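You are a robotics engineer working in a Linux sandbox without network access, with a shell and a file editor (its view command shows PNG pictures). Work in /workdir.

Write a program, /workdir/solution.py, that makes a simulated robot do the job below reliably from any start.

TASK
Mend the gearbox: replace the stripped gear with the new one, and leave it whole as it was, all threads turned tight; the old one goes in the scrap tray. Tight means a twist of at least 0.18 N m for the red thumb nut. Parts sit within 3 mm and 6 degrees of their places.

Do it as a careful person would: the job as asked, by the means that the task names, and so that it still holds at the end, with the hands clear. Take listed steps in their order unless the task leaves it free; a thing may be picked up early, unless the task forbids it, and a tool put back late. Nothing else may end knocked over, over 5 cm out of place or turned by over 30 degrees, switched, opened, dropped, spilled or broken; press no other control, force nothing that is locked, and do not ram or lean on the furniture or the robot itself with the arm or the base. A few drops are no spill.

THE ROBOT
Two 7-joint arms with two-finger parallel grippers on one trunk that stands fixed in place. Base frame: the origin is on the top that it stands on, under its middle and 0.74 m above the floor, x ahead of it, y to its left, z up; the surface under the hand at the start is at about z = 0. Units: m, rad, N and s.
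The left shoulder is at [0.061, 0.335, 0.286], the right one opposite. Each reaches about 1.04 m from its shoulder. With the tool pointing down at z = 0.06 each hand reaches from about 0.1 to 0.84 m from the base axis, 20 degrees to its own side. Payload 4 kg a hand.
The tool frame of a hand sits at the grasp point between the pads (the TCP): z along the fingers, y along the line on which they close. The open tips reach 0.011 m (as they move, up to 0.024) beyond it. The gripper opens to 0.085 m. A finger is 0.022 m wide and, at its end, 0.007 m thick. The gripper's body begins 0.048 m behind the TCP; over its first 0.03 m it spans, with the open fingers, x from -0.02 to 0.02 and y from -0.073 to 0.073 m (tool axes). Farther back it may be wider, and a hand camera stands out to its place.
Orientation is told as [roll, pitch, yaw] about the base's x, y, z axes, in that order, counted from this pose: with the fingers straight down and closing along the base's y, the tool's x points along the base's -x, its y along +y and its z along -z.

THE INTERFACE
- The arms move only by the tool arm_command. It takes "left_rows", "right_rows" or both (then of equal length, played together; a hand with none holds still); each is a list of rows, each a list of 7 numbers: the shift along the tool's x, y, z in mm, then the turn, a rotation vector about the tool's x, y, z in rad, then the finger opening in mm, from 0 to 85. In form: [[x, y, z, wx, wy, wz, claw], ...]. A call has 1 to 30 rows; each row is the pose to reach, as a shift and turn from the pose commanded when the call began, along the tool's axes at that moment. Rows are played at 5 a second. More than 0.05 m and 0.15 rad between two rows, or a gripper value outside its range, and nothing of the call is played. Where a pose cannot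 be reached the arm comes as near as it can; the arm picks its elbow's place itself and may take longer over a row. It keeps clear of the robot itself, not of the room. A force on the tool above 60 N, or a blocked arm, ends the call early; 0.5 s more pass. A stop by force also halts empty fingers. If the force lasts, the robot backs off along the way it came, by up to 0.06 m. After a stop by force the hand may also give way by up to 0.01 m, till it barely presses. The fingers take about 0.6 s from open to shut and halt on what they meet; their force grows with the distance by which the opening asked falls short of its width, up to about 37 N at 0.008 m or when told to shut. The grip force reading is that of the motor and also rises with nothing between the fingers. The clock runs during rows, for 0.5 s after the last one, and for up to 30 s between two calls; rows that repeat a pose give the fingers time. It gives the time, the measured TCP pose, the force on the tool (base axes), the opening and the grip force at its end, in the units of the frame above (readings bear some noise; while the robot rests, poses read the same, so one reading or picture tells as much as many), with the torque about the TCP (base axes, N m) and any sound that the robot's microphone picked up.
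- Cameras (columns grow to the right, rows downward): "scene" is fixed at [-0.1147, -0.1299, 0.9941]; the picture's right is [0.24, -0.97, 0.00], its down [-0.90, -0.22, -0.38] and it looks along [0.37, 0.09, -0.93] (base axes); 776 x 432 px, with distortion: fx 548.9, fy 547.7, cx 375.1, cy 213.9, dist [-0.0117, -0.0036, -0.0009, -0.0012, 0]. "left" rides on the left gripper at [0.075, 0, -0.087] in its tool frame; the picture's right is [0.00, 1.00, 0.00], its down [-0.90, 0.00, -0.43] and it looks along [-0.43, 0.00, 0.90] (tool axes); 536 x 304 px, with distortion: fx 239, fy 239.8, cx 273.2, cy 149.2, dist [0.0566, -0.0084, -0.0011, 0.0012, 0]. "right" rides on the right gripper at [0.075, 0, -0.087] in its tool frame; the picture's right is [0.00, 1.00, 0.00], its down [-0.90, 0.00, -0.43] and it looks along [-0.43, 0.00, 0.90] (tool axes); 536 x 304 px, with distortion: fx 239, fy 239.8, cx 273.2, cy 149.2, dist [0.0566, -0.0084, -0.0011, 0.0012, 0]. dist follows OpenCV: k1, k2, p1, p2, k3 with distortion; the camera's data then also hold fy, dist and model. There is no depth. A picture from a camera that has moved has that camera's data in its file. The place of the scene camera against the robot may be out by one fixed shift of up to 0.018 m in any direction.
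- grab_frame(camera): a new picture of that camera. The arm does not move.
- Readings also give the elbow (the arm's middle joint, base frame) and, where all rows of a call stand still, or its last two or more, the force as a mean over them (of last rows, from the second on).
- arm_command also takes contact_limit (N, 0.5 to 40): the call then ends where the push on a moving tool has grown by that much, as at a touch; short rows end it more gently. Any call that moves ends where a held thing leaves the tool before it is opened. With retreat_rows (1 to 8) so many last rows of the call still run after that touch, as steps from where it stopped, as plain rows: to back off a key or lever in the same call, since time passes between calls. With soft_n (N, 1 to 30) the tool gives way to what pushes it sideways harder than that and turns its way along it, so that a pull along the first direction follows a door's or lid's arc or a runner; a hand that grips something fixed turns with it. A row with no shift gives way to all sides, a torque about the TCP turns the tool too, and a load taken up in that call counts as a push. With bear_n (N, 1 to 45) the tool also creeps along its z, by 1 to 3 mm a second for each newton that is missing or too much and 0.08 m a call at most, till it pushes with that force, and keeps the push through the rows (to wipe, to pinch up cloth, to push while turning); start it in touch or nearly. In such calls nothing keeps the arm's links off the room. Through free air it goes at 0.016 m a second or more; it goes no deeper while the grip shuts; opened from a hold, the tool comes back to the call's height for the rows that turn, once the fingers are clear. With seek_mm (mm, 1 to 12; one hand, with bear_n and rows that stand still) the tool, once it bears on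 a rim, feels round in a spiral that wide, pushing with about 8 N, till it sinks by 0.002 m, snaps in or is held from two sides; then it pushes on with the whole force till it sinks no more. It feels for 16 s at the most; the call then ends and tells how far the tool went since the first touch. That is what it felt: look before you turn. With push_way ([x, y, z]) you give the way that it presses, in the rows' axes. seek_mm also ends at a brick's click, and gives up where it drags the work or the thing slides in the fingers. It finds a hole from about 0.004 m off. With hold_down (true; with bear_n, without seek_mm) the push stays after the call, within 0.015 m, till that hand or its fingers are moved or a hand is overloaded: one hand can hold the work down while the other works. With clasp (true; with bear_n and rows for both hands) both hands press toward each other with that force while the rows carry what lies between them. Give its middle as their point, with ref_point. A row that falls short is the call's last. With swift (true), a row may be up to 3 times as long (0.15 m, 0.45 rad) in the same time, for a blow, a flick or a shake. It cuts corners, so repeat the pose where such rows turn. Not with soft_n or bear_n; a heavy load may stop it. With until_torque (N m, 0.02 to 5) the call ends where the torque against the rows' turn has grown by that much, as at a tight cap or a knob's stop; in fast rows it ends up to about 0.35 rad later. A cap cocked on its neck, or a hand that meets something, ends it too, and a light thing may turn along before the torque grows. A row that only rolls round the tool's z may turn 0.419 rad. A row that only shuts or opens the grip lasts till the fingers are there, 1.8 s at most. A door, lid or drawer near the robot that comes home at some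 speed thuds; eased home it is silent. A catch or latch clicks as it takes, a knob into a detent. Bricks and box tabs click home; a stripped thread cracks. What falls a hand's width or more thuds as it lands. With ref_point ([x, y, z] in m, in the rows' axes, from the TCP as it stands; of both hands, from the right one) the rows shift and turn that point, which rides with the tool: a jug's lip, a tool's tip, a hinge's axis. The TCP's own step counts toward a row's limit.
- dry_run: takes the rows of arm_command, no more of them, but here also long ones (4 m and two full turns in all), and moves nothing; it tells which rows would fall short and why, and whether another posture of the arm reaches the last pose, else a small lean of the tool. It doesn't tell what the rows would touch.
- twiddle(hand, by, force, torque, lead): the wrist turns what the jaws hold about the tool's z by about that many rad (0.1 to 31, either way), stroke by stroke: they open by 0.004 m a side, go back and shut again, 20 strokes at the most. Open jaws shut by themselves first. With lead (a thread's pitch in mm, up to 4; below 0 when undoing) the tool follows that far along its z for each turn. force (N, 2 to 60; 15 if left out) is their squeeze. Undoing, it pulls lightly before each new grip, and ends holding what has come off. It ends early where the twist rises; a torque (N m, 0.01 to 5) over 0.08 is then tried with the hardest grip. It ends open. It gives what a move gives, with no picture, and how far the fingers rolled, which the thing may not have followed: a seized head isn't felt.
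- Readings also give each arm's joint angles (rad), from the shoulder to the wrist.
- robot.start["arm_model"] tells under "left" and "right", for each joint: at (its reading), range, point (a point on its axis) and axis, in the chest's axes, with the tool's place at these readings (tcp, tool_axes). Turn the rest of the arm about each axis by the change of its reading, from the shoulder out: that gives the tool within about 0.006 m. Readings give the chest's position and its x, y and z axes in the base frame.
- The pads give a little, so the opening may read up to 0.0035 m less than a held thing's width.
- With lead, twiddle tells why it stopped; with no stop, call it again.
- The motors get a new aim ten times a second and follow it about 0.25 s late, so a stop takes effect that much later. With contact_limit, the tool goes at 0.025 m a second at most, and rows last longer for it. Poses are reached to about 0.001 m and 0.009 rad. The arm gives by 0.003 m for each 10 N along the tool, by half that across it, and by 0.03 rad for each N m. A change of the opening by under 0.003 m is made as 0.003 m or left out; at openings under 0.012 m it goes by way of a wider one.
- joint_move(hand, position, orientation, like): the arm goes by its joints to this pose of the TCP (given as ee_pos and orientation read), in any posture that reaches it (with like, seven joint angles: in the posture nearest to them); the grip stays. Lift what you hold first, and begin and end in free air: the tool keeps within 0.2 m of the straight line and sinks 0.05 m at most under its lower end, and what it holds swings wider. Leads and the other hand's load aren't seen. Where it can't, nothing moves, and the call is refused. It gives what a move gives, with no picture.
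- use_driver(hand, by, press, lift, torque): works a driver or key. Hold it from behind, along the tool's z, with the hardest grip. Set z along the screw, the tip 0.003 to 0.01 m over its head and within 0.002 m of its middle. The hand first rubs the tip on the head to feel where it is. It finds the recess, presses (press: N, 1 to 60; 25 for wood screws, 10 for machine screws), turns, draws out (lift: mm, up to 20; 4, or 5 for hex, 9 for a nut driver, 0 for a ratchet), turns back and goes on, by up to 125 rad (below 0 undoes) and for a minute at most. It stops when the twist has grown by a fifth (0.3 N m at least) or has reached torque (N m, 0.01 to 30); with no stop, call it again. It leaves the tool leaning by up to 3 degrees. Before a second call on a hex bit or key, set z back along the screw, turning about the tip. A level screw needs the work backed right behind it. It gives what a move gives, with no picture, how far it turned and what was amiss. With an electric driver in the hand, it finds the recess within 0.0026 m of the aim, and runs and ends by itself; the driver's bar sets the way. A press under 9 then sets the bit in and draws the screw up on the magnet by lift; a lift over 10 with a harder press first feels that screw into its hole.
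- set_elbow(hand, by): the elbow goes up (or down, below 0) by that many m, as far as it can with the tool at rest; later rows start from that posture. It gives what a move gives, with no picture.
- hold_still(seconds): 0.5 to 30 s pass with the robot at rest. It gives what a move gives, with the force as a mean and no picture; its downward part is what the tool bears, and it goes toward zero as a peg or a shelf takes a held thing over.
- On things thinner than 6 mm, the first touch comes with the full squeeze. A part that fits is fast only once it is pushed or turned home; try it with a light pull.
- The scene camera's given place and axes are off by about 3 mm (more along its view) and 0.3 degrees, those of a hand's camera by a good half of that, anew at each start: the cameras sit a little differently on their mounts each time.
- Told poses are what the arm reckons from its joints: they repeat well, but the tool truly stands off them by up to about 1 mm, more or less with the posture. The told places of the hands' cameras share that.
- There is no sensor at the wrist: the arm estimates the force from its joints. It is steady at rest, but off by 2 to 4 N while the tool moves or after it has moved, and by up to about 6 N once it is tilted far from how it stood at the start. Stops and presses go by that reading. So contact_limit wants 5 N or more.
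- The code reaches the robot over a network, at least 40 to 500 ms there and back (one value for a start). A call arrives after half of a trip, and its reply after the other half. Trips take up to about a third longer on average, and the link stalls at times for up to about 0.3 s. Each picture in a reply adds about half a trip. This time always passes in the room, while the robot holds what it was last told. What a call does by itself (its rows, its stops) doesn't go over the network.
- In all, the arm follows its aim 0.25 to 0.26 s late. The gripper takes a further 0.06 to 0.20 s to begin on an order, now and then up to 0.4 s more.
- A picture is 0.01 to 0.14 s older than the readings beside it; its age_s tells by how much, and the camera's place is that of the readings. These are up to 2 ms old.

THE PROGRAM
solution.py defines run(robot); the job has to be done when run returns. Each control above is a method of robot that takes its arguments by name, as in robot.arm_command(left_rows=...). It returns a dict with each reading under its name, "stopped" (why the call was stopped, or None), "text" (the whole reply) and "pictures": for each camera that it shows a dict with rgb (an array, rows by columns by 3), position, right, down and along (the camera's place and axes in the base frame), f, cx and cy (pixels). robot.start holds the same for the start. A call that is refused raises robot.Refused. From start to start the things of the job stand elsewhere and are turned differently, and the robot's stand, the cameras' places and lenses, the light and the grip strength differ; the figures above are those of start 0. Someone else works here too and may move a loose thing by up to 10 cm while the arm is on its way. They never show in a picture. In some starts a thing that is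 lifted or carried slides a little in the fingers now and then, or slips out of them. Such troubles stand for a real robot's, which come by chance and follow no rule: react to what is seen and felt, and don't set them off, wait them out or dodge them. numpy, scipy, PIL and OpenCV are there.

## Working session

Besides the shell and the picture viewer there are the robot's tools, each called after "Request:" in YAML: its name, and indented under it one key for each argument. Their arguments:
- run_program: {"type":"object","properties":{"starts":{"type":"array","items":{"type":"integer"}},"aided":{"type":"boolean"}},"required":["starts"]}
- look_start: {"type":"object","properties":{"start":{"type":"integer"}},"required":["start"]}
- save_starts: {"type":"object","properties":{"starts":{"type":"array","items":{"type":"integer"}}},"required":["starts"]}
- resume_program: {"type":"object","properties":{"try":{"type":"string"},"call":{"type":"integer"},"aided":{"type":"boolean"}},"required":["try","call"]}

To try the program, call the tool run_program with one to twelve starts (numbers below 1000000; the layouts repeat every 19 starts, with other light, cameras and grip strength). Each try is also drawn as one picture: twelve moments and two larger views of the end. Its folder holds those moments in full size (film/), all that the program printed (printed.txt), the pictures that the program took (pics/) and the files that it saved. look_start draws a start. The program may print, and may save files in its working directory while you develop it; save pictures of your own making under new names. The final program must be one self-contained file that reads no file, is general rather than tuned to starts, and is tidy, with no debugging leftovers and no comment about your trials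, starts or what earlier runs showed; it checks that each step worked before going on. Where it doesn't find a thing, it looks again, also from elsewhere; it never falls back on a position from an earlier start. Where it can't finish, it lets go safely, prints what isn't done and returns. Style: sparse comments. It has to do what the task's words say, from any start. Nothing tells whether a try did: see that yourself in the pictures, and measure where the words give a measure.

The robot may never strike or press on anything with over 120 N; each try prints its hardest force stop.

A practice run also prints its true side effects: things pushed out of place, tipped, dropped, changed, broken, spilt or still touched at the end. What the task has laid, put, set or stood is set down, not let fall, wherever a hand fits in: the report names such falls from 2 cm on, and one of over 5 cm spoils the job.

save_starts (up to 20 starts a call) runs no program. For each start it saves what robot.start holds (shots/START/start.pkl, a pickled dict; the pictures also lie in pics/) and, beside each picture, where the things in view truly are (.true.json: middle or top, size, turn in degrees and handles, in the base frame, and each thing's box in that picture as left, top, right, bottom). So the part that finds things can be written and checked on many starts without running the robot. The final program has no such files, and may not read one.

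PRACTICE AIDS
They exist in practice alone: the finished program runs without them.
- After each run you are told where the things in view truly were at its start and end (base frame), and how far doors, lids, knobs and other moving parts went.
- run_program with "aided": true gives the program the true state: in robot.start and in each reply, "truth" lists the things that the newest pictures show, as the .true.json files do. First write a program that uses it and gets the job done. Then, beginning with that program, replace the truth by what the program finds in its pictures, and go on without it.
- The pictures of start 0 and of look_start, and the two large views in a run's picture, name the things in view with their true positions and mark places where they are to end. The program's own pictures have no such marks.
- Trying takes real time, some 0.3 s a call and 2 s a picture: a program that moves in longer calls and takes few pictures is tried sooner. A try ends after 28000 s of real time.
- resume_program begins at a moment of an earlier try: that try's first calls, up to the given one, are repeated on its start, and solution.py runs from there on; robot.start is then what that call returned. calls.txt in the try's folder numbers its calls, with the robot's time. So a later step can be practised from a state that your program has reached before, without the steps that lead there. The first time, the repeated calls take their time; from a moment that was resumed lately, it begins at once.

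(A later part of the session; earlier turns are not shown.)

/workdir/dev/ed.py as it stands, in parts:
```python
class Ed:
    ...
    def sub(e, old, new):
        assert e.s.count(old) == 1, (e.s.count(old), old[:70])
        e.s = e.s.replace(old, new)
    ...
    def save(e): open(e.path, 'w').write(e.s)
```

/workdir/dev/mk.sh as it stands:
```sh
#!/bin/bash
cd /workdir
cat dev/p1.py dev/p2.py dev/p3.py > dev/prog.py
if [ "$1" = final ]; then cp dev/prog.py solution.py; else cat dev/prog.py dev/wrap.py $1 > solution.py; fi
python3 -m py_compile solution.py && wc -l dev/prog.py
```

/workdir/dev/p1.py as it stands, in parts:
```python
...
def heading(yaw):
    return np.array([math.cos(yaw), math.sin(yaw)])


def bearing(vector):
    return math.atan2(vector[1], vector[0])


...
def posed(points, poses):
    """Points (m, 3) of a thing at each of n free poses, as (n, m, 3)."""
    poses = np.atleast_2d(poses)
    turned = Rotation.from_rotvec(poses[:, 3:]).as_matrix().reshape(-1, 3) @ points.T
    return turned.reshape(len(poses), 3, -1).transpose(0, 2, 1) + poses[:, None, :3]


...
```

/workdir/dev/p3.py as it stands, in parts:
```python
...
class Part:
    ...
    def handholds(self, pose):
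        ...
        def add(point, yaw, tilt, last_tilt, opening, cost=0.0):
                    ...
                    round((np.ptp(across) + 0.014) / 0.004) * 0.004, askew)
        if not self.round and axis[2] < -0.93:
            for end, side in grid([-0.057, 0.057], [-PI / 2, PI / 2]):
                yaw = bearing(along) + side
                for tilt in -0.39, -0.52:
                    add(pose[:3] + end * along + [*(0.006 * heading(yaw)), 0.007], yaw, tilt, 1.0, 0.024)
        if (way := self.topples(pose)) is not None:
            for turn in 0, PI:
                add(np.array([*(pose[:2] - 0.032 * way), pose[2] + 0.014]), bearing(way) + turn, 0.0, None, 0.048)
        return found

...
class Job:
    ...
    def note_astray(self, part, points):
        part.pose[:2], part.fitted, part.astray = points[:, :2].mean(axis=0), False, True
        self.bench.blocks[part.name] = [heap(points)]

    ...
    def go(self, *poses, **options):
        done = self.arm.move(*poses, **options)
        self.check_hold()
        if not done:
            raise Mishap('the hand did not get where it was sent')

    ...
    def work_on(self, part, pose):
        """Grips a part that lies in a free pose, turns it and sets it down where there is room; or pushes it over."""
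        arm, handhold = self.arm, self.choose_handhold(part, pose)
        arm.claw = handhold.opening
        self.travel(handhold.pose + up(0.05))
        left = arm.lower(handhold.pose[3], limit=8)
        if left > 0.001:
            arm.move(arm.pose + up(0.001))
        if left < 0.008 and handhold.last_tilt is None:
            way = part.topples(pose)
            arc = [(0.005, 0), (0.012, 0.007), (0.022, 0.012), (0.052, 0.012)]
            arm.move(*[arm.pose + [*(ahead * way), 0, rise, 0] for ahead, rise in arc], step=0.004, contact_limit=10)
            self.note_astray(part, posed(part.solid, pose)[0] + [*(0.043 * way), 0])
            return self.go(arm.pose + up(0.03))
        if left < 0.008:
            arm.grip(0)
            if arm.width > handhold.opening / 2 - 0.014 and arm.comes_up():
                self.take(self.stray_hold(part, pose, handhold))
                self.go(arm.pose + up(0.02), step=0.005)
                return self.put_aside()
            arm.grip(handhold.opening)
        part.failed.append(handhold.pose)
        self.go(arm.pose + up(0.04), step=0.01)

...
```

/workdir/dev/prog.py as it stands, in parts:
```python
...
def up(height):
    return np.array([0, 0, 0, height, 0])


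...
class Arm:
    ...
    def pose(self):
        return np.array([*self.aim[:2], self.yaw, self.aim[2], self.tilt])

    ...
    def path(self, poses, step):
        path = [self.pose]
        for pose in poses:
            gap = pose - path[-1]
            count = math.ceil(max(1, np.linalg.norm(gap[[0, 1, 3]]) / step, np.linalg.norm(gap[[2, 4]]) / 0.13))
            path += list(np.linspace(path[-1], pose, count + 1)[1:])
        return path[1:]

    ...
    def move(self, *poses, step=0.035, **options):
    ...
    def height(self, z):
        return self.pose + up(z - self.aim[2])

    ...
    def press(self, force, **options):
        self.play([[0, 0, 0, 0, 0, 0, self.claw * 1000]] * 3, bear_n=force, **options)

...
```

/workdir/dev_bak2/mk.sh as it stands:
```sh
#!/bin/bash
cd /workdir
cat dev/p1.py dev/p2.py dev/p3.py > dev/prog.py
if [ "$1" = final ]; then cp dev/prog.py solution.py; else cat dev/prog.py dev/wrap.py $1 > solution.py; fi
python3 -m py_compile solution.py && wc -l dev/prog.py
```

```bash
cd /workdir; cat dev/p2.py; cat dev/res.py dev/drop.py dev/wrap.py
```

```text
# ---------------------------------------------------------------- moving

def up(height):
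    return np.array([0, 0, 0, height, 0])


def tool_axes(roll, pitch, yaw):
    return Rotation.from_euler('xyz', [roll, pitch, yaw]).as_matrix() @ np.diag([-1.0, 1.0, -1.0])


class Arm:
    """One arm. Rows count from the commanded pose, so that pose is tracked here."""

    def __init__(self, robot, side):
        self.robot, self.side = robot, side
        self.sign = 1 if side == 'left' else -1
        self.shoulder = np.array([0.06, 0.335 * self.sign])
        self.yaw = self.tilt = 0.0
        self.read(robot.start)
        self.claw = min(self.width, 0.085)
        self.aim, self.axes, self.doubt = self.at, self.at_axes, 1.0

    @property
    def pose(self):
        return np.array([*self.aim[:2], self.yaw, self.aim[2], self.tilt])

    def read(self, reply):
        self.at = np.array(reply[self.side + '_ee_pos'])
        self.at_axes = tool_axes(*reply[self.side + '_orientation'])
        self.width = reply[self.side + '_gripper_width']
        self.elbow = np.array(reply[self.side + '_elbow'])

    def easy_yaw(self, xy):
        """The yaw at which the wrist is in the middle of its range."""
        offset = np.asarray(xy)[..., :2] - self.shoulder
        return np.arctan2(offset[..., 1], offset[..., 0]) + PI

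    def reaches(self, poses):
        lean = WRIST * np.sin(poses[..., 4:5])
        wrist = poses[..., :2] + lean * np.stack([np.cos(poses[..., 2]), np.sin(poses[..., 2])], axis=-1)
        radius = np.linalg.norm(wrist - self.shoulder, axis=-1)
        over_table = (wrist[..., 0] < 0.5) & (wrist[..., 1] < 0.33 - 0.15 * poses[..., 4] ** 2)
        return over_table & (radius > 0.255) & (radius < 0.7) & (abs(poses[..., 2] - self.easy_yaw(wrist)) < 2.45)

    def easiest(self, poses):
        """The same hand poses, with the yaw counted from the middle of the wrist's range."""
        easy = self.easy_yaw(poses)
        return np.column_stack([poses[:, :2], easy + wrap(poses[:, 2] - easy), poses[:, 3:]])

    def play(self, rows, gripping=False, **options):
        """Plays rows; tells whether they ran to their end. gripping: the hand is held by something fixed."""
        rows = np.array(rows, float)
        reply = self.robot.arm_command(**{self.side + '_rows': rows.tolist()}, **options)
        self.aim = self.aim + self.axes @ rows[-1, :3] / 1000
        self.axes = self.axes @ Rotation.from_rotvec(rows[-1, 3:6]).as_matrix()
        self.read(reply)
        short = not gripping and 'bear_n' not in options and np.linalg.norm(self.at - self.aim) > 0.005
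        if reply['stopped'] or short or 'bear_n' in options:
            trust, self.doubt = 1.0, 4.0
        elif gripping:
            trust = 0.0
        else:
            trust = self.doubt / (self.doubt + 1)
            self.doubt = trust + 0.06
        self.aim = self.aim + trust * (self.at - self.aim)
        error = Rotation.from_matrix(self.at_axes @ self.axes.T).as_rotvec()
        self.axes = Rotation.from_rotvec(trust * error).as_matrix() @ self.axes
        self.yaw += wrap(bearing(-self.axes[:, 0]) - self.yaw)
        return not (reply['stopped'] or short)

    def path(self, poses, step):
        path = [self.pose]
        for pose in poses:
            gap = pose - path[-1]
            count = math.ceil(max(1, np.linalg.norm(gap[[0, 1, 3]]) / step, np.linalg.norm(gap[[2, 4]]) / 0.13))
            path += list(np.linspace(path[-1], pose, count + 1)[1:])
        return path[1:]

    def rows(self, path):
        return [[*(self.axes.T @ (pose[[0, 1, 3]] - self.aim) * 1000),
                 *Rotation.from_matrix(self.axes.T @ tool_axes(0, pose[4], pose[2])).as_rotvec(), self.claw * 1000]
                for pose in path]

    def move(self, *poses, step=0.035, **options):
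        path = self.path(poses, step)
        for first in range(0, len(path), 22):
            part = path[first:first + 22]
            done = self.play(self.rows(part), **options)
            self.tilt = part[-1][4] if done else round(math.asin(self.axes[2, 0]) / 0.065) * 0.065
            if not done:
                return False
        return True

    def raise_elbow(self):
        """Tilting the hand swings the elbow sideways, towards the wall or the leaflet; this brings it back up."""
        outward = (self.at - WRIST * self.at_axes[:, 2])[:2] - self.shoulder
        if abs((self.elbow[:2] - self.shoulder) @ heading(bearing(outward) + PI / 2)) > 0.1:
            self.read(self.robot.set_elbow(hand=self.side, by=0.3))

    def can_follow(self, poses):
        path = self.path(poses, 0.04)
        path = [path[i] for i in np.unique(np.linspace(0, len(path) - 1, 24).round().astype(int))]
        rows = np.array(self.rows(path), float).tolist()
        return 'short' not in self.robot.dry_run(**{self.side + '_rows': rows})['text']

    def height(self, z):
        return self.pose + up(z - self.aim[2])

    def drawn_back(self, distance):
        return self.pose + distance * np.array([*(math.sin(self.tilt) * heading(self.yaw)), 0, math.cos(self.tilt), 0])

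    def grip(self, claw, gripping=False):
        self.claw = claw
        self.play([[0, 0, 0, 0, 0, 0, claw * 1000]] * 2, gripping)

    def roll(self, angle, rate=0.4, lead=0.0, about=(0.0, 0.0), **options):
        """Turns about the tool's z (above 0: clockwise from above) through the point about, following a thread."""
        count = math.ceil(abs(angle) / rate)
        rows = [[0, 0, 0, 0, 0, 0, self.claw * 1000]]
        for turn in np.linspace(0, angle, count + 1)[1:]:
            shift = np.array([*about, 0]) - Rotation.from_rotvec([0, 0, turn]).apply([*about, 0])
            rows.append([*(shift[:2] * 1000), lead * 1000 * turn / (2 * PI), 0, 0, turn, self.claw * 1000])
        return self.play(rows, **options)

    def lower(self, z, past=0.0, limit=8):
        """Goes straight down to z, or up to past beyond it, until it touches; tells how far over z it ended."""
        goal, stopped_at = self.height(z - past), []
        while not self.move(goal, step=0.003, contact_limit=limit):
            stopped_at.append(self.at[2])
            if self.at[2] < z + 0.0015 or len(stopped_at) > 5 or (
                    len(stopped_at) > 1 and stopped_at[-2] - stopped_at[-1] < 0.001):
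                break
        return self.at[2] - z

    def press(self, force, **options):
        self.play([[0, 0, 0, 0, 0, 0, self.claw * 1000]] * 3, bear_n=force, **options)

    def comes_up(self):
        """A light pull on what is gripped: tells whether it is loose, and eases off again if it is not."""
        before = self.at[2]
        self.play([[0, 0, -mm, 0, 0, 0, self.claw * 1000] for mm in (2.5, 5, 5)], gripping=True)
        if self.at[2] - before > 0.0025:
            return True
        self.play([[0, 0, 5, 0, 0, 0, self.claw * 1000]], gripping=True)
        return False

    def swing(self, x, y, yaw, z):
        """Goes high over the table to a pose, with the elbow up."""
        inward = self.aim[:2] - self.shoulder
        inward *= min(1, 0.4 / np.linalg.norm(inward))
        self.move(self.height(max(self.aim[2], 0.33)), np.array([*(self.shoulder + inward), self.yaw, z, 0]))
        easy = self.easy_yaw([x, y])
        like = [self.sign * (PI - easy), 0.2, 0, 1.5, 0, 1.45, self.sign * (easy - yaw)]
        try:
            self.read(self.robot.joint_move(hand=self.side, position=[x, y, z], orientation=[0, 0, yaw],
                                            like=[float(q) for q in like]))
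            self.aim, self.axes, self.doubt = self.at, self.at_axes, 1.0
            self.yaw = yaw + wrap(bearing(-self.axes[:, 0]) - yaw)
        except self.robot.Refused:
            self.move(np.array([x, y, yaw, z, 0]))
        if np.linalg.norm(self.at - [x, y, z]) > 0.03:
            raise Trouble(f'the {self.side} arm cannot get into position')


# ---------------------------------------------------------------- keeping clear

def slab(x0, x1, half_width, z, spacing=0.011):
    counts = [math.ceil(size / spacing) + 1 for size in (x1 - x0, 2 * half_width)]
    return grid(np.linspace(x0, x1, counts[0]), np.linspace(-half_width, half_width, counts[1]), [z])


def hand_body(opening):
    """Points on the underside of the upright hand, from the TCP; the camera is on the -x side."""
    half = opening / 2
    return np.concatenate([
        slab(-0.011, 0.011, half + 0.008, -TIP), slab(-0.012, 0.012, half + 0.018, 0.006),
        slab(-0.019, 0.019, half + 0.034, 0.017, 0.014), slab(-0.02, 0.02, 0.064 + opening / 9, 0.04, 0.014),
        slab(-0.095, -0.05, 0.022, 0.066, 0.015), slab(0.045, 0.065, 0.02, 0.1, 0.02),
        slab(-0.085, -0.05, 0.047, 0.14, 0.025), circle(0.055, WRIST + 0.03, count=12)[0],
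        *[circle(0.047, z, count=12)[0] for z in (0.078, 0.13, 0.18, 0.23, 0.28)]])


def block(pose, length, width, height, x=0.0):
    corners = grid([x - length / 2, x + length / 2], [-width / 2, width / 2], [0])[[0, 1, 3, 2]]
    return placed(corners, pose)[0, :, :2], height


def post(xy, radius, height):
    return circle(radius, 0)[0][:, :2] + xy[:2], height


def heap(points):
    return cv2.convexHull(points[:, :2].astype(np.float32))[:, 0], float(points[:, 2].max())


class Bench:
    """What stands on the table, as named lists of (outline, height)."""
    CELL, CORNER, CELLS = 0.002, np.array([-0.25, -0.65]), (460, 580)
    MARGINS = (0.002, 0.005, 0.009, 0.014)

    def __init__(self):
        origin = np.zeros(3)
        self.blocks = {'robot': [post(origin, 0.046, 0.09), block(origin, 0.16, 0.056, 0.108),
                                 block(origin, 0.14, 0.05, 0.6, -0.04),
                                 *[post(np.array([0.06, y]), 0.05, 0.34) for y in (-0.331, 0.331)]]}

    def heights(self, margin, ignore):
        heights = np.zeros(self.CELLS, np.float32)
        blocks = [each for name, some in self.blocks.items() if name not in ignore for each in some]
        for outline, height in sorted(blocks, key=lambda each: each[1]):
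            cv2.fillConvexPoly(heights, ((outline - self.CORNER) / self.CELL)[:, ::-1].round().astype(np.int32), height)
        size = 2 * round(margin / self.CELL) + 1
        return cv2.dilate(heights, cv2.getStructuringElement(cv2.MORPH_ELLIPSE, (size, size)))

    def floor(self, poses, body, margin, ignore=(), least=0.0):
        """The lowest height at each flat or hand pose at which the body keeps the margin and stays over least."""
        heights, floors = np.maximum(self.heights(margin, ignore), least), []
        for some in np.array_split(poses, len(poses) // 1000 + 1):
            points = placed(tilted(body, some[:, 4:5]) if some.shape[1] == 5 else body, some)
            cell = ((points[..., :2] - self.CORNER) / self.CELL).round().astype(np.int32)
            under = heights[np.clip(cell[..., 0], 0, self.CELLS[0] - 1), np.clip(cell[..., 1], 0, self.CELLS[1] - 1)]
            floors.append((under - points[..., 2]).max(axis=1))
        return np.concatenate(floors)

    def room(self, poses, body, ignore=()):
        """The widest margin that the body keeps at each hand pose; 0 if it would touch."""
        return np.max([margin * (self.floor(poses, body, margin, ignore) <= poses[:, 3] + 1e-4)
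                       for margin in self.MARGINS], axis=0)

    def route(self, arm, goal, body, ignore=()):
        """Hand poses from over the arm's pose to over the goal: low, yet above any loose thing."""
        start = arm.pose

        def legs(vias, count):
            share = np.linspace(0, 1, count)[None, :, None]
            vias = vias[:, None]
            return np.concatenate([start + (vias - start) * share, (vias + (goal - vias) * share)[:, 1:]], axis=1)

        def profile(paths):
            flat = paths.reshape(-1, 5)
            ends = np.minimum(*[np.linalg.norm((flat - end) * [1, 1, 0.07, 0, 0.07], axis=1) for end in (start, goal)]) < 0.02
            need = np.empty(len(flat))
            for some, margin in (ends, 0.002), (~ends, 0.012):
                need[some] = self.floor(flat[some], body, margin, ignore, COVER_HEIGHT) + 0.008
            need = need.reshape(paths.shape[:2])
            need[:, 0], need[:, -1] = np.maximum(need[:, 0], start[3]), np.maximum(need[:, -1], goal[3])
            return np.minimum(np.maximum.accumulate(need, axis=1), np.maximum.accumulate(need[:, ::-1], axis=1)[:, ::-1])

        middle = (start + goal) / 2
        vias = middle[None]
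        if np.linalg.norm(goal[:2] - start[:2]) > 0.015:
            others = grid(np.arange(0.05, 0.42, 0.035), np.arange(-0.3, 0.24, 0.035),
                          [start[2], middle[2], goal[2]], [0], np.unique([start[4], middle[4], goal[4]]))
            vias = np.concatenate([vias, others[arm.reaches(others)]])
        paths = legs(vias, 10)
        length = np.linalg.norm(np.diff(paths[..., :2], axis=1), axis=2).sum(axis=1)
        cost = length + 4 * profile(paths).mean(axis=1) + 0.5 * (~arm.reaches(paths)).sum(axis=1)
        cost[0] -= 0.03
        via = vias[[np.argmin(cost)]]
        longest = max(np.linalg.norm((via[0] - end) * [1, 1, 0.16, 0, 0.16]) for end in (start, goal))
        path = legs(via, math.ceil(longest / 0.018) + 1)
        heights = np.pad(profile(path)[0], 1, 'edge')
        path[0, :, 3] = np.max([heights[:-2], heights[1:-1], heights[2:]], axis=0)
        return path[0]


# ---- development only: goes on from a saved hunt
def _resume(robot, run, k):
    d = _pickle.load(open('/workdir/runs/%s/hunt%02d.pkl' % (run, k), 'rb'))
    j = Job(robot); j.bench.blocks, j.mount, j.tint = d['blocks'], d['mount'], d['tint']
    for p, (n, pose, astray) in zip(j.parts, d['parts']):
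        p.pose, p.astray = pose, astray
        if p.name in d['blocks'] and not astray: p.base = d['blocks'][p.name][0][1] - p.height
    def pose_of(c): return np.array([*c.mean(axis=0), bearing(c[3] - c[0])])
    j.box, j.tray = pose_of(d['blocks']['gearbox'][0][0]), pose_of(d['blocks']['tray'][0][0])
    j.studs = np.array([o.mean(axis=0) for o, h in d['blocks']['studs']])
    c = d['blocks']['leaflet'][0][0]; way = (c[3] - c[0]) / np.linalg.norm(c[3] - c[0])
    face = grid(np.linspace(0, 1, 20), np.linspace(-0.5, 0.5, 20))[:, [0, 1, 0]]
    j.leaflet = placed(face * [LEAFLET_LEAN, LEAFLET_WIDTH, LEAFLET_HEIGHT], [*((c[0] + c[1]) / 2 + 0.004 * way), bearing(way)])[0]
    w = _pickle.load(open('/workdir/runs/%s/hunt01.pkl' % run, 'rb'))
    j.views = [View(p, j.mount, j.tint) for p, m in w['views']]
    a = j.arm; easy = a.easy_yaw(a.at); a.yaw = easy + wrap(bearing(-a.axes[:, 0]) - easy)
    return j, [p for p in j.parts if p.name == d['part']][0]
_ODDS = {}
def _run(robot):
    j, part = _resume(robot, *_FROM)
    try: j.set_right(part); print('stood up', part.pose)
    except Exception as error: print('FAILED', repr(error))


# ---- development only: injected drops
_rng = np.random.default_rng()
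_D = {'next': None, 'part': None, 'count': 0}
_ODDS, _MOST = {'first nut': 0.3, 'second nut': 0.3, 'cover': 0.4, 'new gear': 0.5, 'stripped gear': 0.5}, 4
_go_plain = Job.go
def _go3(self, *poses, **k):
    if (self.held and self.held.part) is not _D['part']:
        _D['part'] = self.held and self.held.part
        _D['next'] = _rng.uniform(0, 0.16) if self.held and _rng.random() < (0.1 if self.held.part.astray else _ODDS.get(self.held.part.name, 0)) and _D['count'] < _MOST else None
    if self.held and _D['next'] is not None:
        path = [self.arm.pose, *self.arm.path(poses, 0.008)]
        run = np.cumsum([np.linalg.norm((b - a)[[0, 1, 3]]) for a, b in zip(path, path[1:])])
        if run[-1] > _D['next']:
            i = int(np.searchsorted(run, _D['next']))
            if i: _go_plain(self, *path[1:i + 1][::-3][::-1], **k)
            self.arm.grip(self.held.opening); self.arm.grip(self.held.opening)
            _D['next'] = None; _D['count'] += 1
            _log('DROP', self.held.part.name, self.arm.pose)
            self.arm.width = -1.0
            raise Mishap('test drop')
        _D['next'] -= run[-1]
    _go_plain(self, *poses, **k)
Job.go = _go3


# ---- development logging only
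import time as _time, pickle as _pickle
np.set_printoptions(suppress=True, precision=4, linewidth=220)
_LOG = open('log.txt', 'w')
_S = {'t': 0, 'truth': [], 'n': 0, 'elbow': -1, 'reply': None}
def _log(*a):
    print('[%d %.0f]' % (_S['n'], _S['t']), *a, file=_LOG, flush=True)
def _truth(*keys):
    return [(t['name'][:7], t['centre'], t.get('yaw'), t.get('tilt')) for t in _S['truth'] if 'centre' in t and any(k in t['name'] for k in keys)]
class _Robot:
    def __init__(s, r): s._r = r; s.start = r.start; s.Refused = r.Refused
    def __getattr__(s, name):
        f = getattr(s._r, name)
        def g(**kw):
            _S['n'] += 1
            try: d = f(**kw)
            except s.Refused as e:
                _log('REFUSED', name, e); raise
            if 'time_s' in d: _S['t'] = d['time_s']
            if name == 'grab_frame':
                _S['truth'] = d.get('truth', []); _S.setdefault('seen', []).extend(_truth('nut', 'new', 'cover', 'stripped'))
            if name == 'dry_run' and 'every row' not in d['text']: _log('dry:', d['text'][:200].replace('\n', ' | '))
            if d.get('left_elbow', [0, 0])[1] > 0.36: _log('ELBOW', d['left_elbow'], d['left_ee_pos'], d['left_orientation'])
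            if 'left_elbow' in d: _S['elbow'] = max(_S['elbow'], d['left_elbow'][1]); _S['reply'] = d
            if name == 'arm_command':
                ex = ' | '.join(l for l in d['text'].split('\n') if not l.startswith(('right_', 'chest', 'left_', 'time_s', 'truth', 'head', 'left joints', 'right joints')))
                opts = {k: v for k, v in kw.items() if not k.endswith('rows')}
                if len(kw.get('left_rows', [])) == 29 and not opts: _log('FINISH tz', d['left_ft_torque'][2], 'grip', d['left_grip_force'], d['left_orientation'][2])
                if ex or opts: _log('  cmd', opts, d['left_ee_pos'], d['left_orientation'][2], 'f', d['left_contact_force'], 'tz', d['left_ft_torque'][2], 'w', d['left_gripper_width'], ex[:130])
            return d
        return g
def _wrap(cls, name, show=None):
    f = getattr(cls, name)
    def g(self, *a, **k):
        t = _time.process_time()
        r = f(self, *a, **k)
        _log(name, *[x.part.name if isinstance(x, Hold) else getattr(x, 'name', x) for x in a if not callable(x) and (isinstance(x, Hold) or np.size(x) < 8)], '->', r if np.size(r) < 8 else '', show(self) if show else '', 'cpu %.1f' % (_time.process_time() - t))
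        return r
    setattr(cls, name, g)
_fit = fit
def fit(views, shape, guess, span, *a, **k):
    p, s = _fit(views, shape, guess, span, *a, **k)
    near = [(n, np.round((p[:2] - c[:2]) * 1000, 1).tolist(), c[2], y, tl) for n, c, y, tl in _truth('gear', 'nut', 'tray') if np.linalg.norm(p[:2] - c[:2]) < 0.009]
    _log('  fit', shape[0][0], 'z %.4f' % shape[0][2][0, 2], p, 'score %.2f' % s, 'moved', np.round((p - guess)[:2] * 1000, 1), near)
    return p, s
for _n in ('free_place', 'tray_place', 'put_down', 'set_right', 'unscrew', 'start_nut', 'slide_on', 'find_old_gear', 'search_tray'):
    _wrap(Job, _n)
_wrap(Job, 'measure_gearbox', lambda j: (j.mount * 1000, j.studs.ravel(), j.box))
_wrap(Job, 'pick', lambda j: (j.arm.pose, j.arm.width))
_wrap(Job, 'hold_over', lambda j: j.held.offset)
def _after(j):
    if 'truth' in j.robot.start: j.look(); return _truth('nut', 'new', 'cover', 'stripped')
_wrap(Job, 'tighten', _after)
_wrap(Job, 'let_go', _after)
_wrap(Arm, 'comes_up')
_wrap(Arm, 'lower')
_KEY = {'cover': 'gearbox', 'new gear': 'new gea', 'stripped gear': 'strippe'}
_hunt = Job.hunt
def _hunt2(self, part, views, middle, span, *a):
    t = _time.process_time(); p, s = _hunt(self, part, views, middle, span, *a)
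    key = _KEY.get(part.name, 'red thu'); ax = axes_of(p)
    tr = sorted([x[1:] for x in _S.get('seen', [])[-14:] if x[0] == key], key=lambda x: np.linalg.norm(p[:3] - x[0]))
    _log('HUNT', 'wide' if np.max(span) > 0.1 else 'near', part.name, p[:3], 'lean %.0f' % np.degrees(np.arccos(ax[2, 2])), 'az %.0f' % np.degrees(bearing(ax[2])), 'score %.2f' % s, 'truth', tr[:1], 'err', np.round((p[:3] - tr[0][0]) * 1000, 1) if tr else None, 'cpu %.1f' % (_time.process_time() - t))
    if 'truth' in self.robot.start:
        _S['hunts'] = _S.get('hunts', 0) + 1
        _pickle.dump(dict(part=part.name, views=[(v.picture, np.isnan(v.mask)) for v in views], mount=self.mount, tint=self.tint, middle=np.array(middle), span=span, blocks=self.bench.blocks, truth=tr[:1], pose=p, score=s, not_at=a, parts=[(x.name, x.pose, x.astray) for x in self.parts]), open('hunt%02d.pkl' % _S['hunts'], 'wb'))
    return p, s
Job.hunt = _hunt2
_ch = Job.choose_handhold
def _ch2(self, part, pose):
    t = _time.process_time(); h = _ch(self, part, pose); _log('HANDHOLD', part.name, h.pose, 'open %.3f' % h.opening, 'last', h.last_tilt, 'cost %.2f' % h.cost, 'failed', len(part.failed), 'cpu %.1f' % (_time.process_time() - t)); return h
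Job.choose_handhold = _ch2
_sh = Job.stray_hold
def _sh2(self, *a):
    h = _sh(self, *a); _log('STRAY_HOLD w', self.arm.width, 'offset', h.offset, 'then', h.then.pose, h.then.last_tilt); return h
Job.stray_hold = _sh2
_way = Job.travel
def _travel(self, goal):
    _S['top'] = 0; _way(self, goal); _log('travel', goal, 'top %.3f' % _S['top'], 'elbow', _S['reply']['left_elbow'])
Job.travel = _travel
_go = Job.go
def _go2(self, *poses, **k):
    _S['top'] = max([_S.get('top', 0)] + [p[3] for p in poses]); _go(self, *poses, **k)
Job.go = _go2
_ins = Job.insist
def _ins2(self, what, step):
    def st():
        try: return step()
        except Mishap as m: _log('MISHAP', what, ':', m); raise
        except Trouble as m: _log('TROUBLE', what, ':', m); raise
        except Exception:
            import traceback; traceback.print_exc(); _log(traceback.format_exc()); raise
    return _ins(self, what, st)
Job.insist = _ins2
_run = run
def run(robot):
    _run(_Robot(robot))
    print('elbow y max', _S['elbow'], 'cpu %.0f' % _time.process_time())
```

```bash
cd /workdir; cat dev/p1.py
```

```text
"""Mends the gearbox: nuts and cover off, stripped gear to the tray, new gear in, cover and nuts on.

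A flat pose is (x, y, yaw); a hand pose is (x, y, yaw, z, tilt), the tilt being about the line on
which the fingers close; a free pose is a part's middle and a rotation vector. Units: m, rad, N.
"""
import math
from collections import namedtuple
from functools import cached_property

import cv2
import numpy as np
from scipy.optimize import least_squares
from scipy.spatial.transform import Rotation

PI = math.pi

# Sizes of the parts.
STUD = 0.068            # from the middle of the gearbox to each stud
IDLER = 0.0105          # from the middle of the gearbox to the pin of the stripped gear
NUT_SEAT, COVER_SEAT, GEAR_SEAT = 0.043, 0.012, 0.014
NUT_HEIGHT, COVER_HEIGHT, GEAR_HEIGHT = 0.015, 0.031, 0.020
PIN_TOP, TRAY_FLOOR = 0.0365, 0.004
LEAFLET_WIDTH, LEAFLET_HEIGHT, LEAFLET_LEAN, LEAFLET_DEPTH = 0.42, 0.265, 0.135, 0.195
PITCH, THREAD_TURNS = 0.001, 6

TIP = 0.024             # fingertips beyond the TCP
WRIST = 0.31            # wrist behind the TCP


class Mishap(Exception):
    """A step went wrong and can be tried again."""


class Trouble(Exception):
    """The job cannot go on."""


def heading(yaw):
    return np.array([math.cos(yaw), math.sin(yaw)])


def bearing(vector):
    return math.atan2(vector[1], vector[0])


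def wrap(angle, period=2 * PI):
    return (angle + period / 2) % period - period / 2


def placed(points, poses):
    """Points (m, 3) of a thing at each of n flat poses, as (n, m, 3)."""
    poses = np.atleast_2d(poses)
    cos, sin = np.cos(poses[:, 2:3]), np.sin(poses[:, 2:3])
    x = poses[:, 0:1] + cos * points[..., 0] - sin * points[..., 1]
    y = poses[:, 1:2] + sin * points[..., 0] + cos * points[..., 1]
    return np.stack([x, y, np.broadcast_to(points[..., 2], x.shape)], axis=-1)


def posed(points, poses):
    """Points (m, 3) of a thing at each of n free poses, as (n, m, 3)."""
    poses = np.atleast_2d(poses)
    turned = Rotation.from_rotvec(poses[:, 3:]).as_matrix().reshape(-1, 3) @ points.T
    return turned.reshape(len(poses), 3, -1).transpose(0, 2, 1) + poses[:, None, :3]


def tilted(points, tilt):
    cos, sin = np.cos(tilt), np.sin(tilt)
    x, y, z = np.moveaxis(points, -1, 0)
    return np.stack(np.broadcast_arrays(cos * x + sin * z, y, cos * z - sin * x), axis=-1)


def grid(*axes):
    return np.stack(np.meshgrid(*axes, indexing='ij'), axis=-1).reshape(-1, len(axes))


def ramp(value, low, high):
    return np.clip((value - low) / (high - low), 0, 1)


# ---------------------------------------------------------------- seeing

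class View:
    """A picture, its camera (corrected by the mount's error) and maps of what its pixels are like."""
    FIELD = 1.4, 1.0

    def __init__(self, picture, mount=np.zeros(6), tint=None):
        self.picture, self.tint = picture, tint
        told = np.array([picture['right'], picture['down'], picture['along']])
        self.axes = Rotation.from_rotvec(mount[3:]).as_matrix() @ told
        self.eye = np.array(picture['position']) + mount[:3] @ told
        self.mask = np.zeros(picture['rgb'].shape[:2], np.float32)

    def project(self, points):
        p = self.picture
        k1, k2, p1, p2, k3 = p['dist']
        local = ((points - self.eye) @ self.axes.T).astype(np.float32)
        depth = np.maximum(local[..., 2], 0.005)
        x, y = [np.clip(local[..., i] / depth, -limit, limit) for i, limit in enumerate(self.FIELD)]
        r2 = x * x + y * y
        gain = 1 + r2 * (k1 + r2 * (k2 + r2 * k3))
        u = x * gain + 2 * p1 * x * y + p2 * (r2 + 2 * x * x)
        v = y * gain + 2 * p2 * x * y + p1 * (r2 + 2 * y * y)
        return (u * p['f'] + p['cx']).astype(np.float32), (v * p['fy'] + p['cy']).astype(np.float32)

    def sample(self, feature, points):
        """The feature at points (n, m, 3); NaN outside the picture and where it is masked."""
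        return cv2.remap((getattr(self, feature).T + self.mask.T).T, *self.project(points), cv2.INTER_LINEAR,
                         borderMode=cv2.BORDER_CONSTANT, borderValue=(math.nan,) * 4)

    def mask_out(self, points):
        local = (points - self.eye) @ self.axes.T
        points = points[(abs(local[:, :2]) < local[:, 2:] * self.FIELD).all(axis=1)]
        if len(points):
            pixels = np.stack(self.project(points), axis=-1).round().astype(np.int32)
            cv2.fillConvexPoly(self.mask, cv2.convexHull(pixels), math.nan)

    @cached_property
    def rgb(self):
        return cv2.GaussianBlur(self.picture['rgb'].astype(np.float32), (0, 0), 0.7) + 8

    @cached_property
    def light(self):
        return np.log(self.rgb.mean(axis=2))

    @cached_property
    def dark(self):
        return -self.light

    @cached_property
    def hue(self):
        """Log ratios of red to green and of blue to green, less those of the table if known."""
        ratios = np.log(self.rgb[..., [0, 2]] / self.rgb[..., 1:2])
        return ratios if self.tint is None else (ratios - self.tint).astype(np.float32)

    @cached_property
    def cool(self):
        return cv2.GaussianBlur(self.hue[..., 1] - self.hue[..., 0], (0, 0), 1.0)

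    @cached_property
    def red(self):
        excess = (self.rgb[..., 0] - 1.35 * self.rgb[..., 1]) / (0.6 * math.exp(np.median(self.light)))
        return np.sqrt(np.clip(excess, 0, 1.5))

    @cached_property
    def brown(self):
        near_red = ramp(cv2.dilate(self.hue[..., 0].copy(), np.ones((7, 7))), 0.5, 0.7)
        return ramp(self.hue[..., 0], 0.06, 0.18) * ramp(self.hue[..., 1], -0.6, -0.4) * (1 - near_red)

    @cached_property
    def blue(self):
        return ramp(self.cool, 0.25, 0.65)

    @cached_property
    def green(self):
        return ramp(-cv2.GaussianBlur(self.hue[..., 0], (0, 0), 1.0), 0.0, 0.07) * (1 - ramp(self.cool, 0.3, 0.45))

    @cached_property
    def yellow(self):
        return ramp(-self.hue[..., 1], 0.2, 0.55) * (1 - ramp(self.hue[..., 0], 0.25, 0.4))

    @cached_property
    def pale(self):
        bright = ramp(self.light - np.median(self.light), -0.9, -0.6)
        return (ramp(self.cool, 0.02, 0.17) * (1 - ramp(self.cool, 0.3, 0.45)) * bright).astype(np.float32)

    @cached_property
    def cream(self):
        return self.pale * (1 - ramp(cv2.GaussianBlur(self.cool, (0, 0), 1.0), 0.18, 0.24))

    @cached_property
    def table(self):
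        return 1 - ramp(np.linalg.norm(cv2.GaussianBlur(self.hue, (0, 0), 1.2), axis=2), 0.05, 0.12)


def circle(radius, z, x=0.0, count=20):
    """An outline: its points and their outward normals."""
    turn = np.linspace(0, 2 * PI, count, endpoint=False)
    normals = np.stack([np.cos(turn), np.sin(turn), 0 * turn], axis=1)
    return normals * radius + [x, 0, z], normals


def line(start, end, normal, count):
    return np.linspace(start, end, count), np.tile(np.array(normal, float), (count, 1))


def joined(*outlines):
    return tuple(np.concatenate(part) for part in zip(*outlines))


def rectangle(length, width, z, x=0.0, count=6):
    a, b = length / 2, width / 2
    return joined(*[line([x - 0.85 * a, s * b, z], [x + 0.85 * a, s * b, z], [0, s, 0], count) for s in (-1, 1)],
                  *[line([x + s * a, -0.85 * b, z], [x + s * a, 0.85 * b, z], [s, 0, 0], count) for s in (-1, 1)])


# One thing to see of a shape. value(view, put, blur) tells how well it shows at each point, put placing the points.
Cue = namedtuple('Cue', 'feature weight points value')


def edge(feature, weight, outline):
    """More of the feature inside the outline than outside it."""
    points, normals = outline

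    def value(view, put, blur):
        return view.sample(feature, put(points - blur * normals)) - view.sample(feature, put(points + blur * normals))

    return Cue(feature, weight, points, value)


def patch(feature, weight, outline):
    """The feature at the points themselves."""
    return Cue(feature, weight, outline[0], lambda view, put, blur: view.sample(feature, put(outline[0])))


def silhouette(feature, weight, outline):
    """An edge at those of a solid's points that stand out farthest as the camera sees them."""
    def value(view, put, blur):
        solids = put(outline[0])
        sight = solids.mean(axis=1) - view.eye
        across = np.cross(sight, view.axes[1])
        plane = np.stack([across, np.cross(sight, across)], axis=1)
        ways = circle(1, 0, count=16)[0][:, :2] @ (plane / np.linalg.norm(plane, axis=2, keepdims=True))
        points = np.take_along_axis(solids, (ways @ solids.transpose(0, 2, 1)).argmax(axis=2)[..., None], axis=1)
        return view.sample(feature, points - blur * ways) - view.sample(feature, points + blur * ways)

    return Cue(feature, weight, outline[0], value)


def bore(weight, z):
    """A dark hole at whichever of the axis' ends, z and -z, is nearer to the camera."""
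    ends = [edge('dark', weight, circle(0.003, end, count=10)) for end in (z, -z)]

    def value(view, put, blur):
        distance = np.linalg.norm(put(np.array([[0, 0, z], [0, 0, -z]])) - view.eye, axis=2)
        return np.where(distance[:, :1] < distance[:, 1:], *[end.value(view, put, blur) for end in ends])

    return Cue('dark', weight, ends[0].points, value)


def nut_shape(z):
    return [edge('red', 1.6, joined(circle(0.0129, z + NUT_HEIGHT, count=28), circle(0.0129, z, count=28))),
            edge('red', -1.0, circle(0.0034, z + NUT_HEIGHT, count=16))]


def gear_shape(z):
    return [edge('pale', 0.6, circle(0.016, z + 0.007)), patch('pale', 0.3, circle(0.011, z + 0.008)),
            patch('table', 0.3, circle(0.028, 0, count=12)), edge('dark', 0.8, circle(0.003, z + GEAR_HEIGHT, count=12))]


def bore_shape(z):
    return [edge('dark', 1.5, circle(0.003, z + GEAR_HEIGHT, count=16))]


def old_gear_shape(z):
    return [edge('brown', 0.6, circle(0.0165, z + 0.007)), patch('brown', 0.6, circle(0.0115, z + 0.008)),
            edge('dark', 0.5, circle(0.003, z + GEAR_HEIGHT, count=12))]


def cover_shape(z):
    top = z + COVER_HEIGHT
    ears = [joined(line([s * 0.079, -0.009, top], [s * 0.079, 0.009, top], [s, 0, 0], 12),
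                   *[line([s * 0.061, t * 0.013, top], [s * 0.076, t * 0.013, top], [0, t, 0], 5) for t in (-1, 1)])
            for s in (-1, 1)]
    holes = joined(*[circle(0.0038, top, s * STUD, 12) for s in (-1, 1)])
    sides = joined(*[line([-0.05, s * 0.0275, top], [0.05, s * 0.0275, top], [0, s, 0], 10) for s in (-1, 1)])
    return [edge('dark', 1.2, joined(*ears)), edge('table', -0.5, sides),
            edge('cool', -1.0, holes), edge('dark', -0.3, holes)]


def box_shape():
    nuts = joined(*[circle(0.009, NUT_SEAT + NUT_HEIGHT, s * STUD, 8) for s in (-1, 1)])
    return [patch('red', 0.5, nuts), edge('blue', 0.6, rectangle(0.194, 0.078, 0.003))]


def tray_shape():
    return [edge('yellow', 0.6, rectangle(0.11, 0.09, 0.022, count=8)),
            patch('yellow', -0.8, rectangle(0.128, 0.108, 0.016)),
            patch('yellow', 0.5, rectangle(0.08, 0.06, 0.016, count=3))]


def leaflet_shape():
    """The leaning board; its pose is the middle of its foot, with x pointing to its back."""
    half = LEAFLET_WIDTH / 2
    foot = line([0, -half, 0], [0, half, 0], [-1, 0, 0], 20)
    sides = joined(*[line([0, s * half, 0], [0.7 * LEAFLET_LEAN, s * half, 0.7 * LEAFLET_HEIGHT], [0, s, 0], 10)
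                     for s in (-1, 1)])
    face = joined(*[line([k * LEAFLET_LEAN, -0.9 * half, k * LEAFLET_HEIGHT],
                         [k * LEAFLET_LEAN, 0.9 * half, k * LEAFLET_HEIGHT], [0, 0, 0], 8) for k in (0.1, 0.4)])
    return [edge('table', -1.0, joined(foot, sides)), edge('pale', 1.0, joined(foot, sides)), patch('pale', 0.4, face)]


def rim(outline, rise):
    """The outline as an edge of a solid, its normals leaning up or down."""
    return outline[0], (outline[1] + [0, 0, rise]) / math.sqrt(2)


def wheel_form(feature, radius, face):
    """A nut or gear about its middle, as it shows in any attitude: a disc with its flat face at z = face, and a hub."""
    rims = joined(circle(radius, face, count=16), circle(radius, -0.002, count=16), circle(0.0072, -face, count=12))
    inside = joined(circle(0.7 * radius, face / 2, count=8), circle(0.005, -face / 2, count=4))
    return [silhouette(feature, 1.0, rims), patch(feature, 0.3, inside), bore(0.5, face)]


def cover_form():
    """The cover about its middle, as it shows in any attitude."""
    top = COVER_HEIGHT / 2
    plate, mouth = rim(rectangle(0.116, 0.055, top, count=5), 1), rim(rectangle(0.116, 0.055, -top, count=5), -1)
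    ears = joined(*[line([s * 0.079, -0.009, top], [s * 0.079, 0.009, top], [s, 0, 0], 4) for s in (-1, 1)],
                  *[line([s * 0.062, t * 0.013, top], [s * 0.076, t * 0.013, top], [0, t, 0], 3)
                    for s in (-1, 1) for t in (-1, 1)])
    underneath = ears[0] - [0, 0, 0.003], ears[1]
    return [edge('green', 1.0, joined(plate, mouth)), edge('dark', 1.4, joined(rim(ears, 1), rim(underneath, -1))),
            edge('dark', 0.8, mouth), patch('green', 0.2, line([-0.05, 0, top], [0.05, 0, top], [0, 0, 0], 6))]


def likeness(view, shape, poses, step, put=placed):
    """How well the shape shows at each pose, with edges taken as blurred by about step."""
    distance = np.linalg.norm(view.eye - [*poses[:, :2].mean(axis=0), shape[0].points[0, 2]])
    blur = max(step, 1.2 * distance / view.picture['f'])
    values = [cue.value(view, lambda points: put(points, poses), blur) for cue in shape]
    return sum(cue.weight * np.clip(np.nan_to_num(value), -1, 1).mean(axis=1) for cue, value in zip(shape, values))


def fit(views, shape, guess, span, turn=0.0, step=0.002, grain=0.0001, allowed=None):
    """Coarse to fine search within span and turn of the guess. Gives the pose and its best view's score."""
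    lever = max(np.linalg.norm(cue.points[:, :2], axis=1).max() for cue in shape)
    pose, reach = np.array(guess, float), np.array([*np.broadcast_to(span, 2), turn])
    while True:
        steps = np.array([step, step, step / lever])
        poses = pose + grid(*[np.arange(-n, n + 1) for n in np.ceil(reach / steps - 1e-6)]) * steps
        if allowed:
            poses = poses[allowed(poses)]
        if not len(poses):
            return pose, 0.0
        scores = np.concatenate([[likeness(view, shape, part, step) for view in views]
                                 for part in np.array_split(poses, len(poses) // 5000 + 1)], axis=1)
        best = np.argmax((scores * abs(scores)).sum(axis=0))
        pose = poses[best]
        if step <= grain:
            return pose, scores[:, best].max()
        reach = np.minimum(reach, 1.5 * steps)
        step /= 3


def hunt(views, form, leans, middle, span, settle):
    """Seeks a part in any attitude, by random guesses that climb while the worse ones are dropped.

    settle brings free poses to rest and tells which are possible; low ones are preferred. Gives the pose and its score.
    """
    def scored(poses):
        poses, possible = settle(poses)
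        sights = sum(np.isfinite(view.sample('light', posed(form[0].points[::5], poses))).mean(axis=1) for view in views)
        squares = sum(np.maximum(likeness(view, form, poses, step, posed), 0) ** 2 for view in views)
        return poses, possible * np.sqrt(squares / np.maximum(sights + 0.5, 2)) * (1 - 2 * poses[:, 2])

    def guesses(count):
        turns = Rotation.from_euler('ZX', np.column_stack([random.uniform(0, 2 * PI, count), random.choice(leans, count)]))
        return np.column_stack([middle[:2] + random.uniform(-1, 1, (count, 2)) * span,
                                random.uniform(0, 0.07, count), turns.as_rotvec()])

    random = np.random.default_rng(0)
    lever = np.linalg.norm(form[0].points, axis=1).max()
    step = 0.002 + lever / 10
    poses, scores = joined(*[scored(guesses(4000)) for _ in range(12 if np.max(span) > 0.1 else 3)])
    for count in np.geomspace(400, 2, 18).astype(int):
        tries = 3000 // count
        poses = np.repeat(poses[np.argsort(-scores)[:count]], tries, axis=0)
        nudges = step * random.normal(size=poses.shape) * random.uniform(0, 1.3, (len(poses), 1))
        nudges[::tries] = 0
        turns = Rotation.from_rotvec(nudges[:, 3:] * 1.5 / lever) * Rotation.from_rotvec(poses[:, 3:])
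        poses, scores = scored(np.column_stack([poses[:, :3] + nudges[:, :3], turns.as_rotvec()]))
        best = scores.reshape(count, tries).argmax(axis=1) + tries * np.arange(count)
        poses, scores, step = poses[best], scores[best], 0.89 * step
    return poses[np.argmax(scores)], scores.max()


def table_tint(views, outline, pose):
    hues = np.concatenate([View(view.picture).sample('hue', placed(outline[0], pose))[0] for view in views])
    return np.nanmedian(hues, axis=0)


def calibrate(sightings, places):
    """Solves for the mount's error and the nuts' places from sightings (picture, nut number, place seen)."""
    top = NUT_SEAT + NUT_HEIGHT

    def misfit(unknown):
        mount, nuts = unknown[:6], unknown[6:].reshape(2, 2)
        pixels = [np.subtract(View(picture, mount).project(np.array([*nuts[k], top])),
                              View(picture).project(np.array([*seen, top]))) for picture, k, seen in sightings]
        return np.concatenate([np.ravel(pixels) / 0.3, mount[:3] / 0.002, mount[3:] / 0.003,
                               [(np.linalg.norm(nuts[0] - nuts[1]) - 2 * STUD) / 0.0005]])

    def slope(unknown):
        return np.stack([(misfit(unknown + d) - misfit(unknown - d)) / 4e-4 for d in 2e-4 * np.eye(10)], axis=1)

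    result = least_squares(misfit, np.concatenate([np.zeros(6), np.ravel(places)]), slope, loss='soft_l1', max_nfev=30)
    return result.x[:6], result.x[6:].reshape(2, 2)
```

```bash
cd /workdir; cat dev/ed.py; python3 - <<'E'
import sys; sys.path.insert(0,'dev')
from ed import Ed
e=Ed('dev/p3.py')
e.sub("add(np.array([*(pose[:2] - 0.032 * way), pose[2] + 0.014]), bearing(way) + turn, 0.0, None, 0.048)",
      "add(np.array([*(pose[:2] + 0.019 * way), pose[2] + 0.0325]), bearing(way) + turn, 0.0, None, 0.036)")
e.sub("""            arc = [(0.005, 0), (0.012, 0.007), (0.022, 0.012), (0.052, 0.012)]
            arm.move(*[arm.pose + [*(ahead * way), 0, rise, 0] for ahead, rise in arc], step=0.004, contact_limit=10)
            self.note_astray(part, posed(part.solid, pose)[0] + [*(0.043 * way), 0])
            return self.go(arm.pose + up(0.03))
""","""            arm.press(6)
            arc = part.breadth * np.array([heading(lean) - heading(-0.14) for lean in np.linspace(-0.1, 0.7, 16)])
            arm.move(*[arm.pose + [*(ahead * way), 0, rise, 0] for rise, ahead in arc], bear_n=6)
            self.note_astray(part, posed(part.solid, pose)[0] + [*(0.04 * way), 0])
            return self.go(arm.height(handhold.pose[3] + 0.03), step=0.008)
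""")
e.save()
E
echo "_FROM = '033_start2', 9" > /tmp/from.py; dev/mk.sh "dev/res.py /tmp/from.py"
```

```text
class Ed:
    def __init__(e, path): e.path = path; e.s = open(path).read()
    def sub(e, old, new):
        assert e.s.count(old) == 1, (e.s.count(old), old[:70])
        e.s = e.s.replace(old, new)
    def method(e, name, new):
        s = e.s; a = s.index('    def %s(' % name)
        ends = [i for i in (s.find('\n    def ', a + 5), s.find('\n    # ---- ', a), s.find('\n    @', a), s.find('\n\ndef ', a), s.find('\n\nclass ', a), s.find('\n\n# ----', a)) if i > 0] or [len(s)]
        e.s = s[:a] + new.strip('\n') + '\n' + s[min(ends):] if new else s[:a] + s[min(ends) + 1:]
    def save(e): open(e.path, 'w').write(e.s)
1464 dev/prog.py
```

Request:
resume_program:
  try: "033_start2"
  call: 305
  aided: true

```text
start 2: the program ran to its end; ended at 852 s after 64 calls; force stops 0; side effects: none; picture: runs/035_start2/film.png
truly, at the start (base frame, m): steel pinion middle [0.19, -0.057, 0.024], turned -77.0 degrees; drive gear middle [0.19, -0.122, 0.024], turned -84.0 degrees; new gear middle [0.258, -0.114, 0.01], turned -82.0 degrees; gearbox cover middle [0.19, -0.095, 0.028], turned -90.0 degrees; red thumb nut middle [0.19, -0.027, 0.05], turned -90.0 degrees; red thumb nut middle [0.19, -0.163, 0.05], turned -90.0 degrees; stripped gear middle [0.19, -0.084, 0.024], turned -90.0 degrees; scrap tray top [0.205, -0.268, 0.004], turned -3.0 degrees; leaflet middle [0.425, -0.182, 0.133], turned -100.0 degrees; leaflet middle [0.524, -0.705, 0.133], turned -90.0 degrees; red card box left lid wing middle [0.292, -0.608, 0.002], turned to 0.0 degrees (shut 90.0, open 0.0); gear pack middle [0.207, -0.49, 0.01], turned 7.0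 degrees; red card box lid flap middle [0.362, -0.705, 0.002], turned to 0.0 degrees (shut 90.0, open 0.0); red card box left back ear middle [0.212, -0.598, 0.002], turned to 0.0 degrees (shut 90.0, open 0.0); red card box lid middle [0.29, -0.705, 0.002], turned to -0.0 degrees (shut 90.0, open 0.0); red card box back wall middle [0.213, -0.705, 0.002], turned to -0.0 degrees (shut 90.0, open 0.0)
truly, at the end (base frame, m): steel pinion middle [0.19, -0.057, 0.024], turned -77.0 degrees; drive gear middle [0.19, -0.122, 0.024], turned -84.0 degrees; new gear middle [0.258, -0.114, 0.01], turned -82.0 degrees; gearbox cover middle [0.237, 0.088, 0.016], turned 120.0 degrees; red thumb nut middle [0.099, -0.1, 0.008], turned -109.0 degrees; red thumb nut middle [0.099, -0.145, 0.008], turned -110.0 degrees; stripped gear middle [0.19, -0.084, 0.024], turned -90.0 degrees; scrap tray top [0.205, -0.268, 0.004], turned -3.0 degrees; leaflet middle [0.425, -0.182, 0.133], turned -100.0 degrees; scrap tray middle [0.205, -0.268, 0.011], turned -3.0 degrees; red card box back wall middle [0.213, -0.705, 0.002], turned to -0.0 degrees (shut 90.0, open 0.0); red card box lid middle [0.29, -0.705, 0.002], turned to -0.0 degrees (shut 90.0, open 0.0); red card box middle [0.13, -0.705, 0.002], turned -90.0 degrees; red card box left back ear middle [0.212, -0.598, 0.002], turned to 0.0 degrees (shut 90.0, open 0.0); red card box right back ear middle [0.212, -0.812, 0.002], turned to 0.0 degrees (shut 90.0, open 0.0); red card box left lid wing middle [0.292, -0.608, 0.002], turned to 0.0 degrees (shut 90.0, open 0.0)
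truly, parts that move: red card box left lid wing turns from 90 (shut) to 0 (open) degrees: 0 at the start, 0 to 0 on the way, 0 at the end; red card box lid flap turns from 90 (shut) to 0 (open) degrees: 0 at the start, 0 to 0 on the way, 0 at the end; red card box left back ear turns from 90 (shut) to 0 (open) degrees: 0 at the start, 0 to 0 on the way, 0 at the end; red card box lid turns from 90 (shut) to 0 (open) degrees: -0 at the start, -0 to -0 on the way, -0 at the end; red card box back wall turns from 90 (shut) to 0 (open) degrees: -0 at the start, -0 to -0 on the way, -0 at the end; red card box right back ear turns from 90 (shut) to 0 (open) degrees: 0 at the start, 0 to 0 on the way, 0 at the end
stood up [ 0.2375  0.0881 -1.0537]
elbow y max 0.391 cpu 18
```

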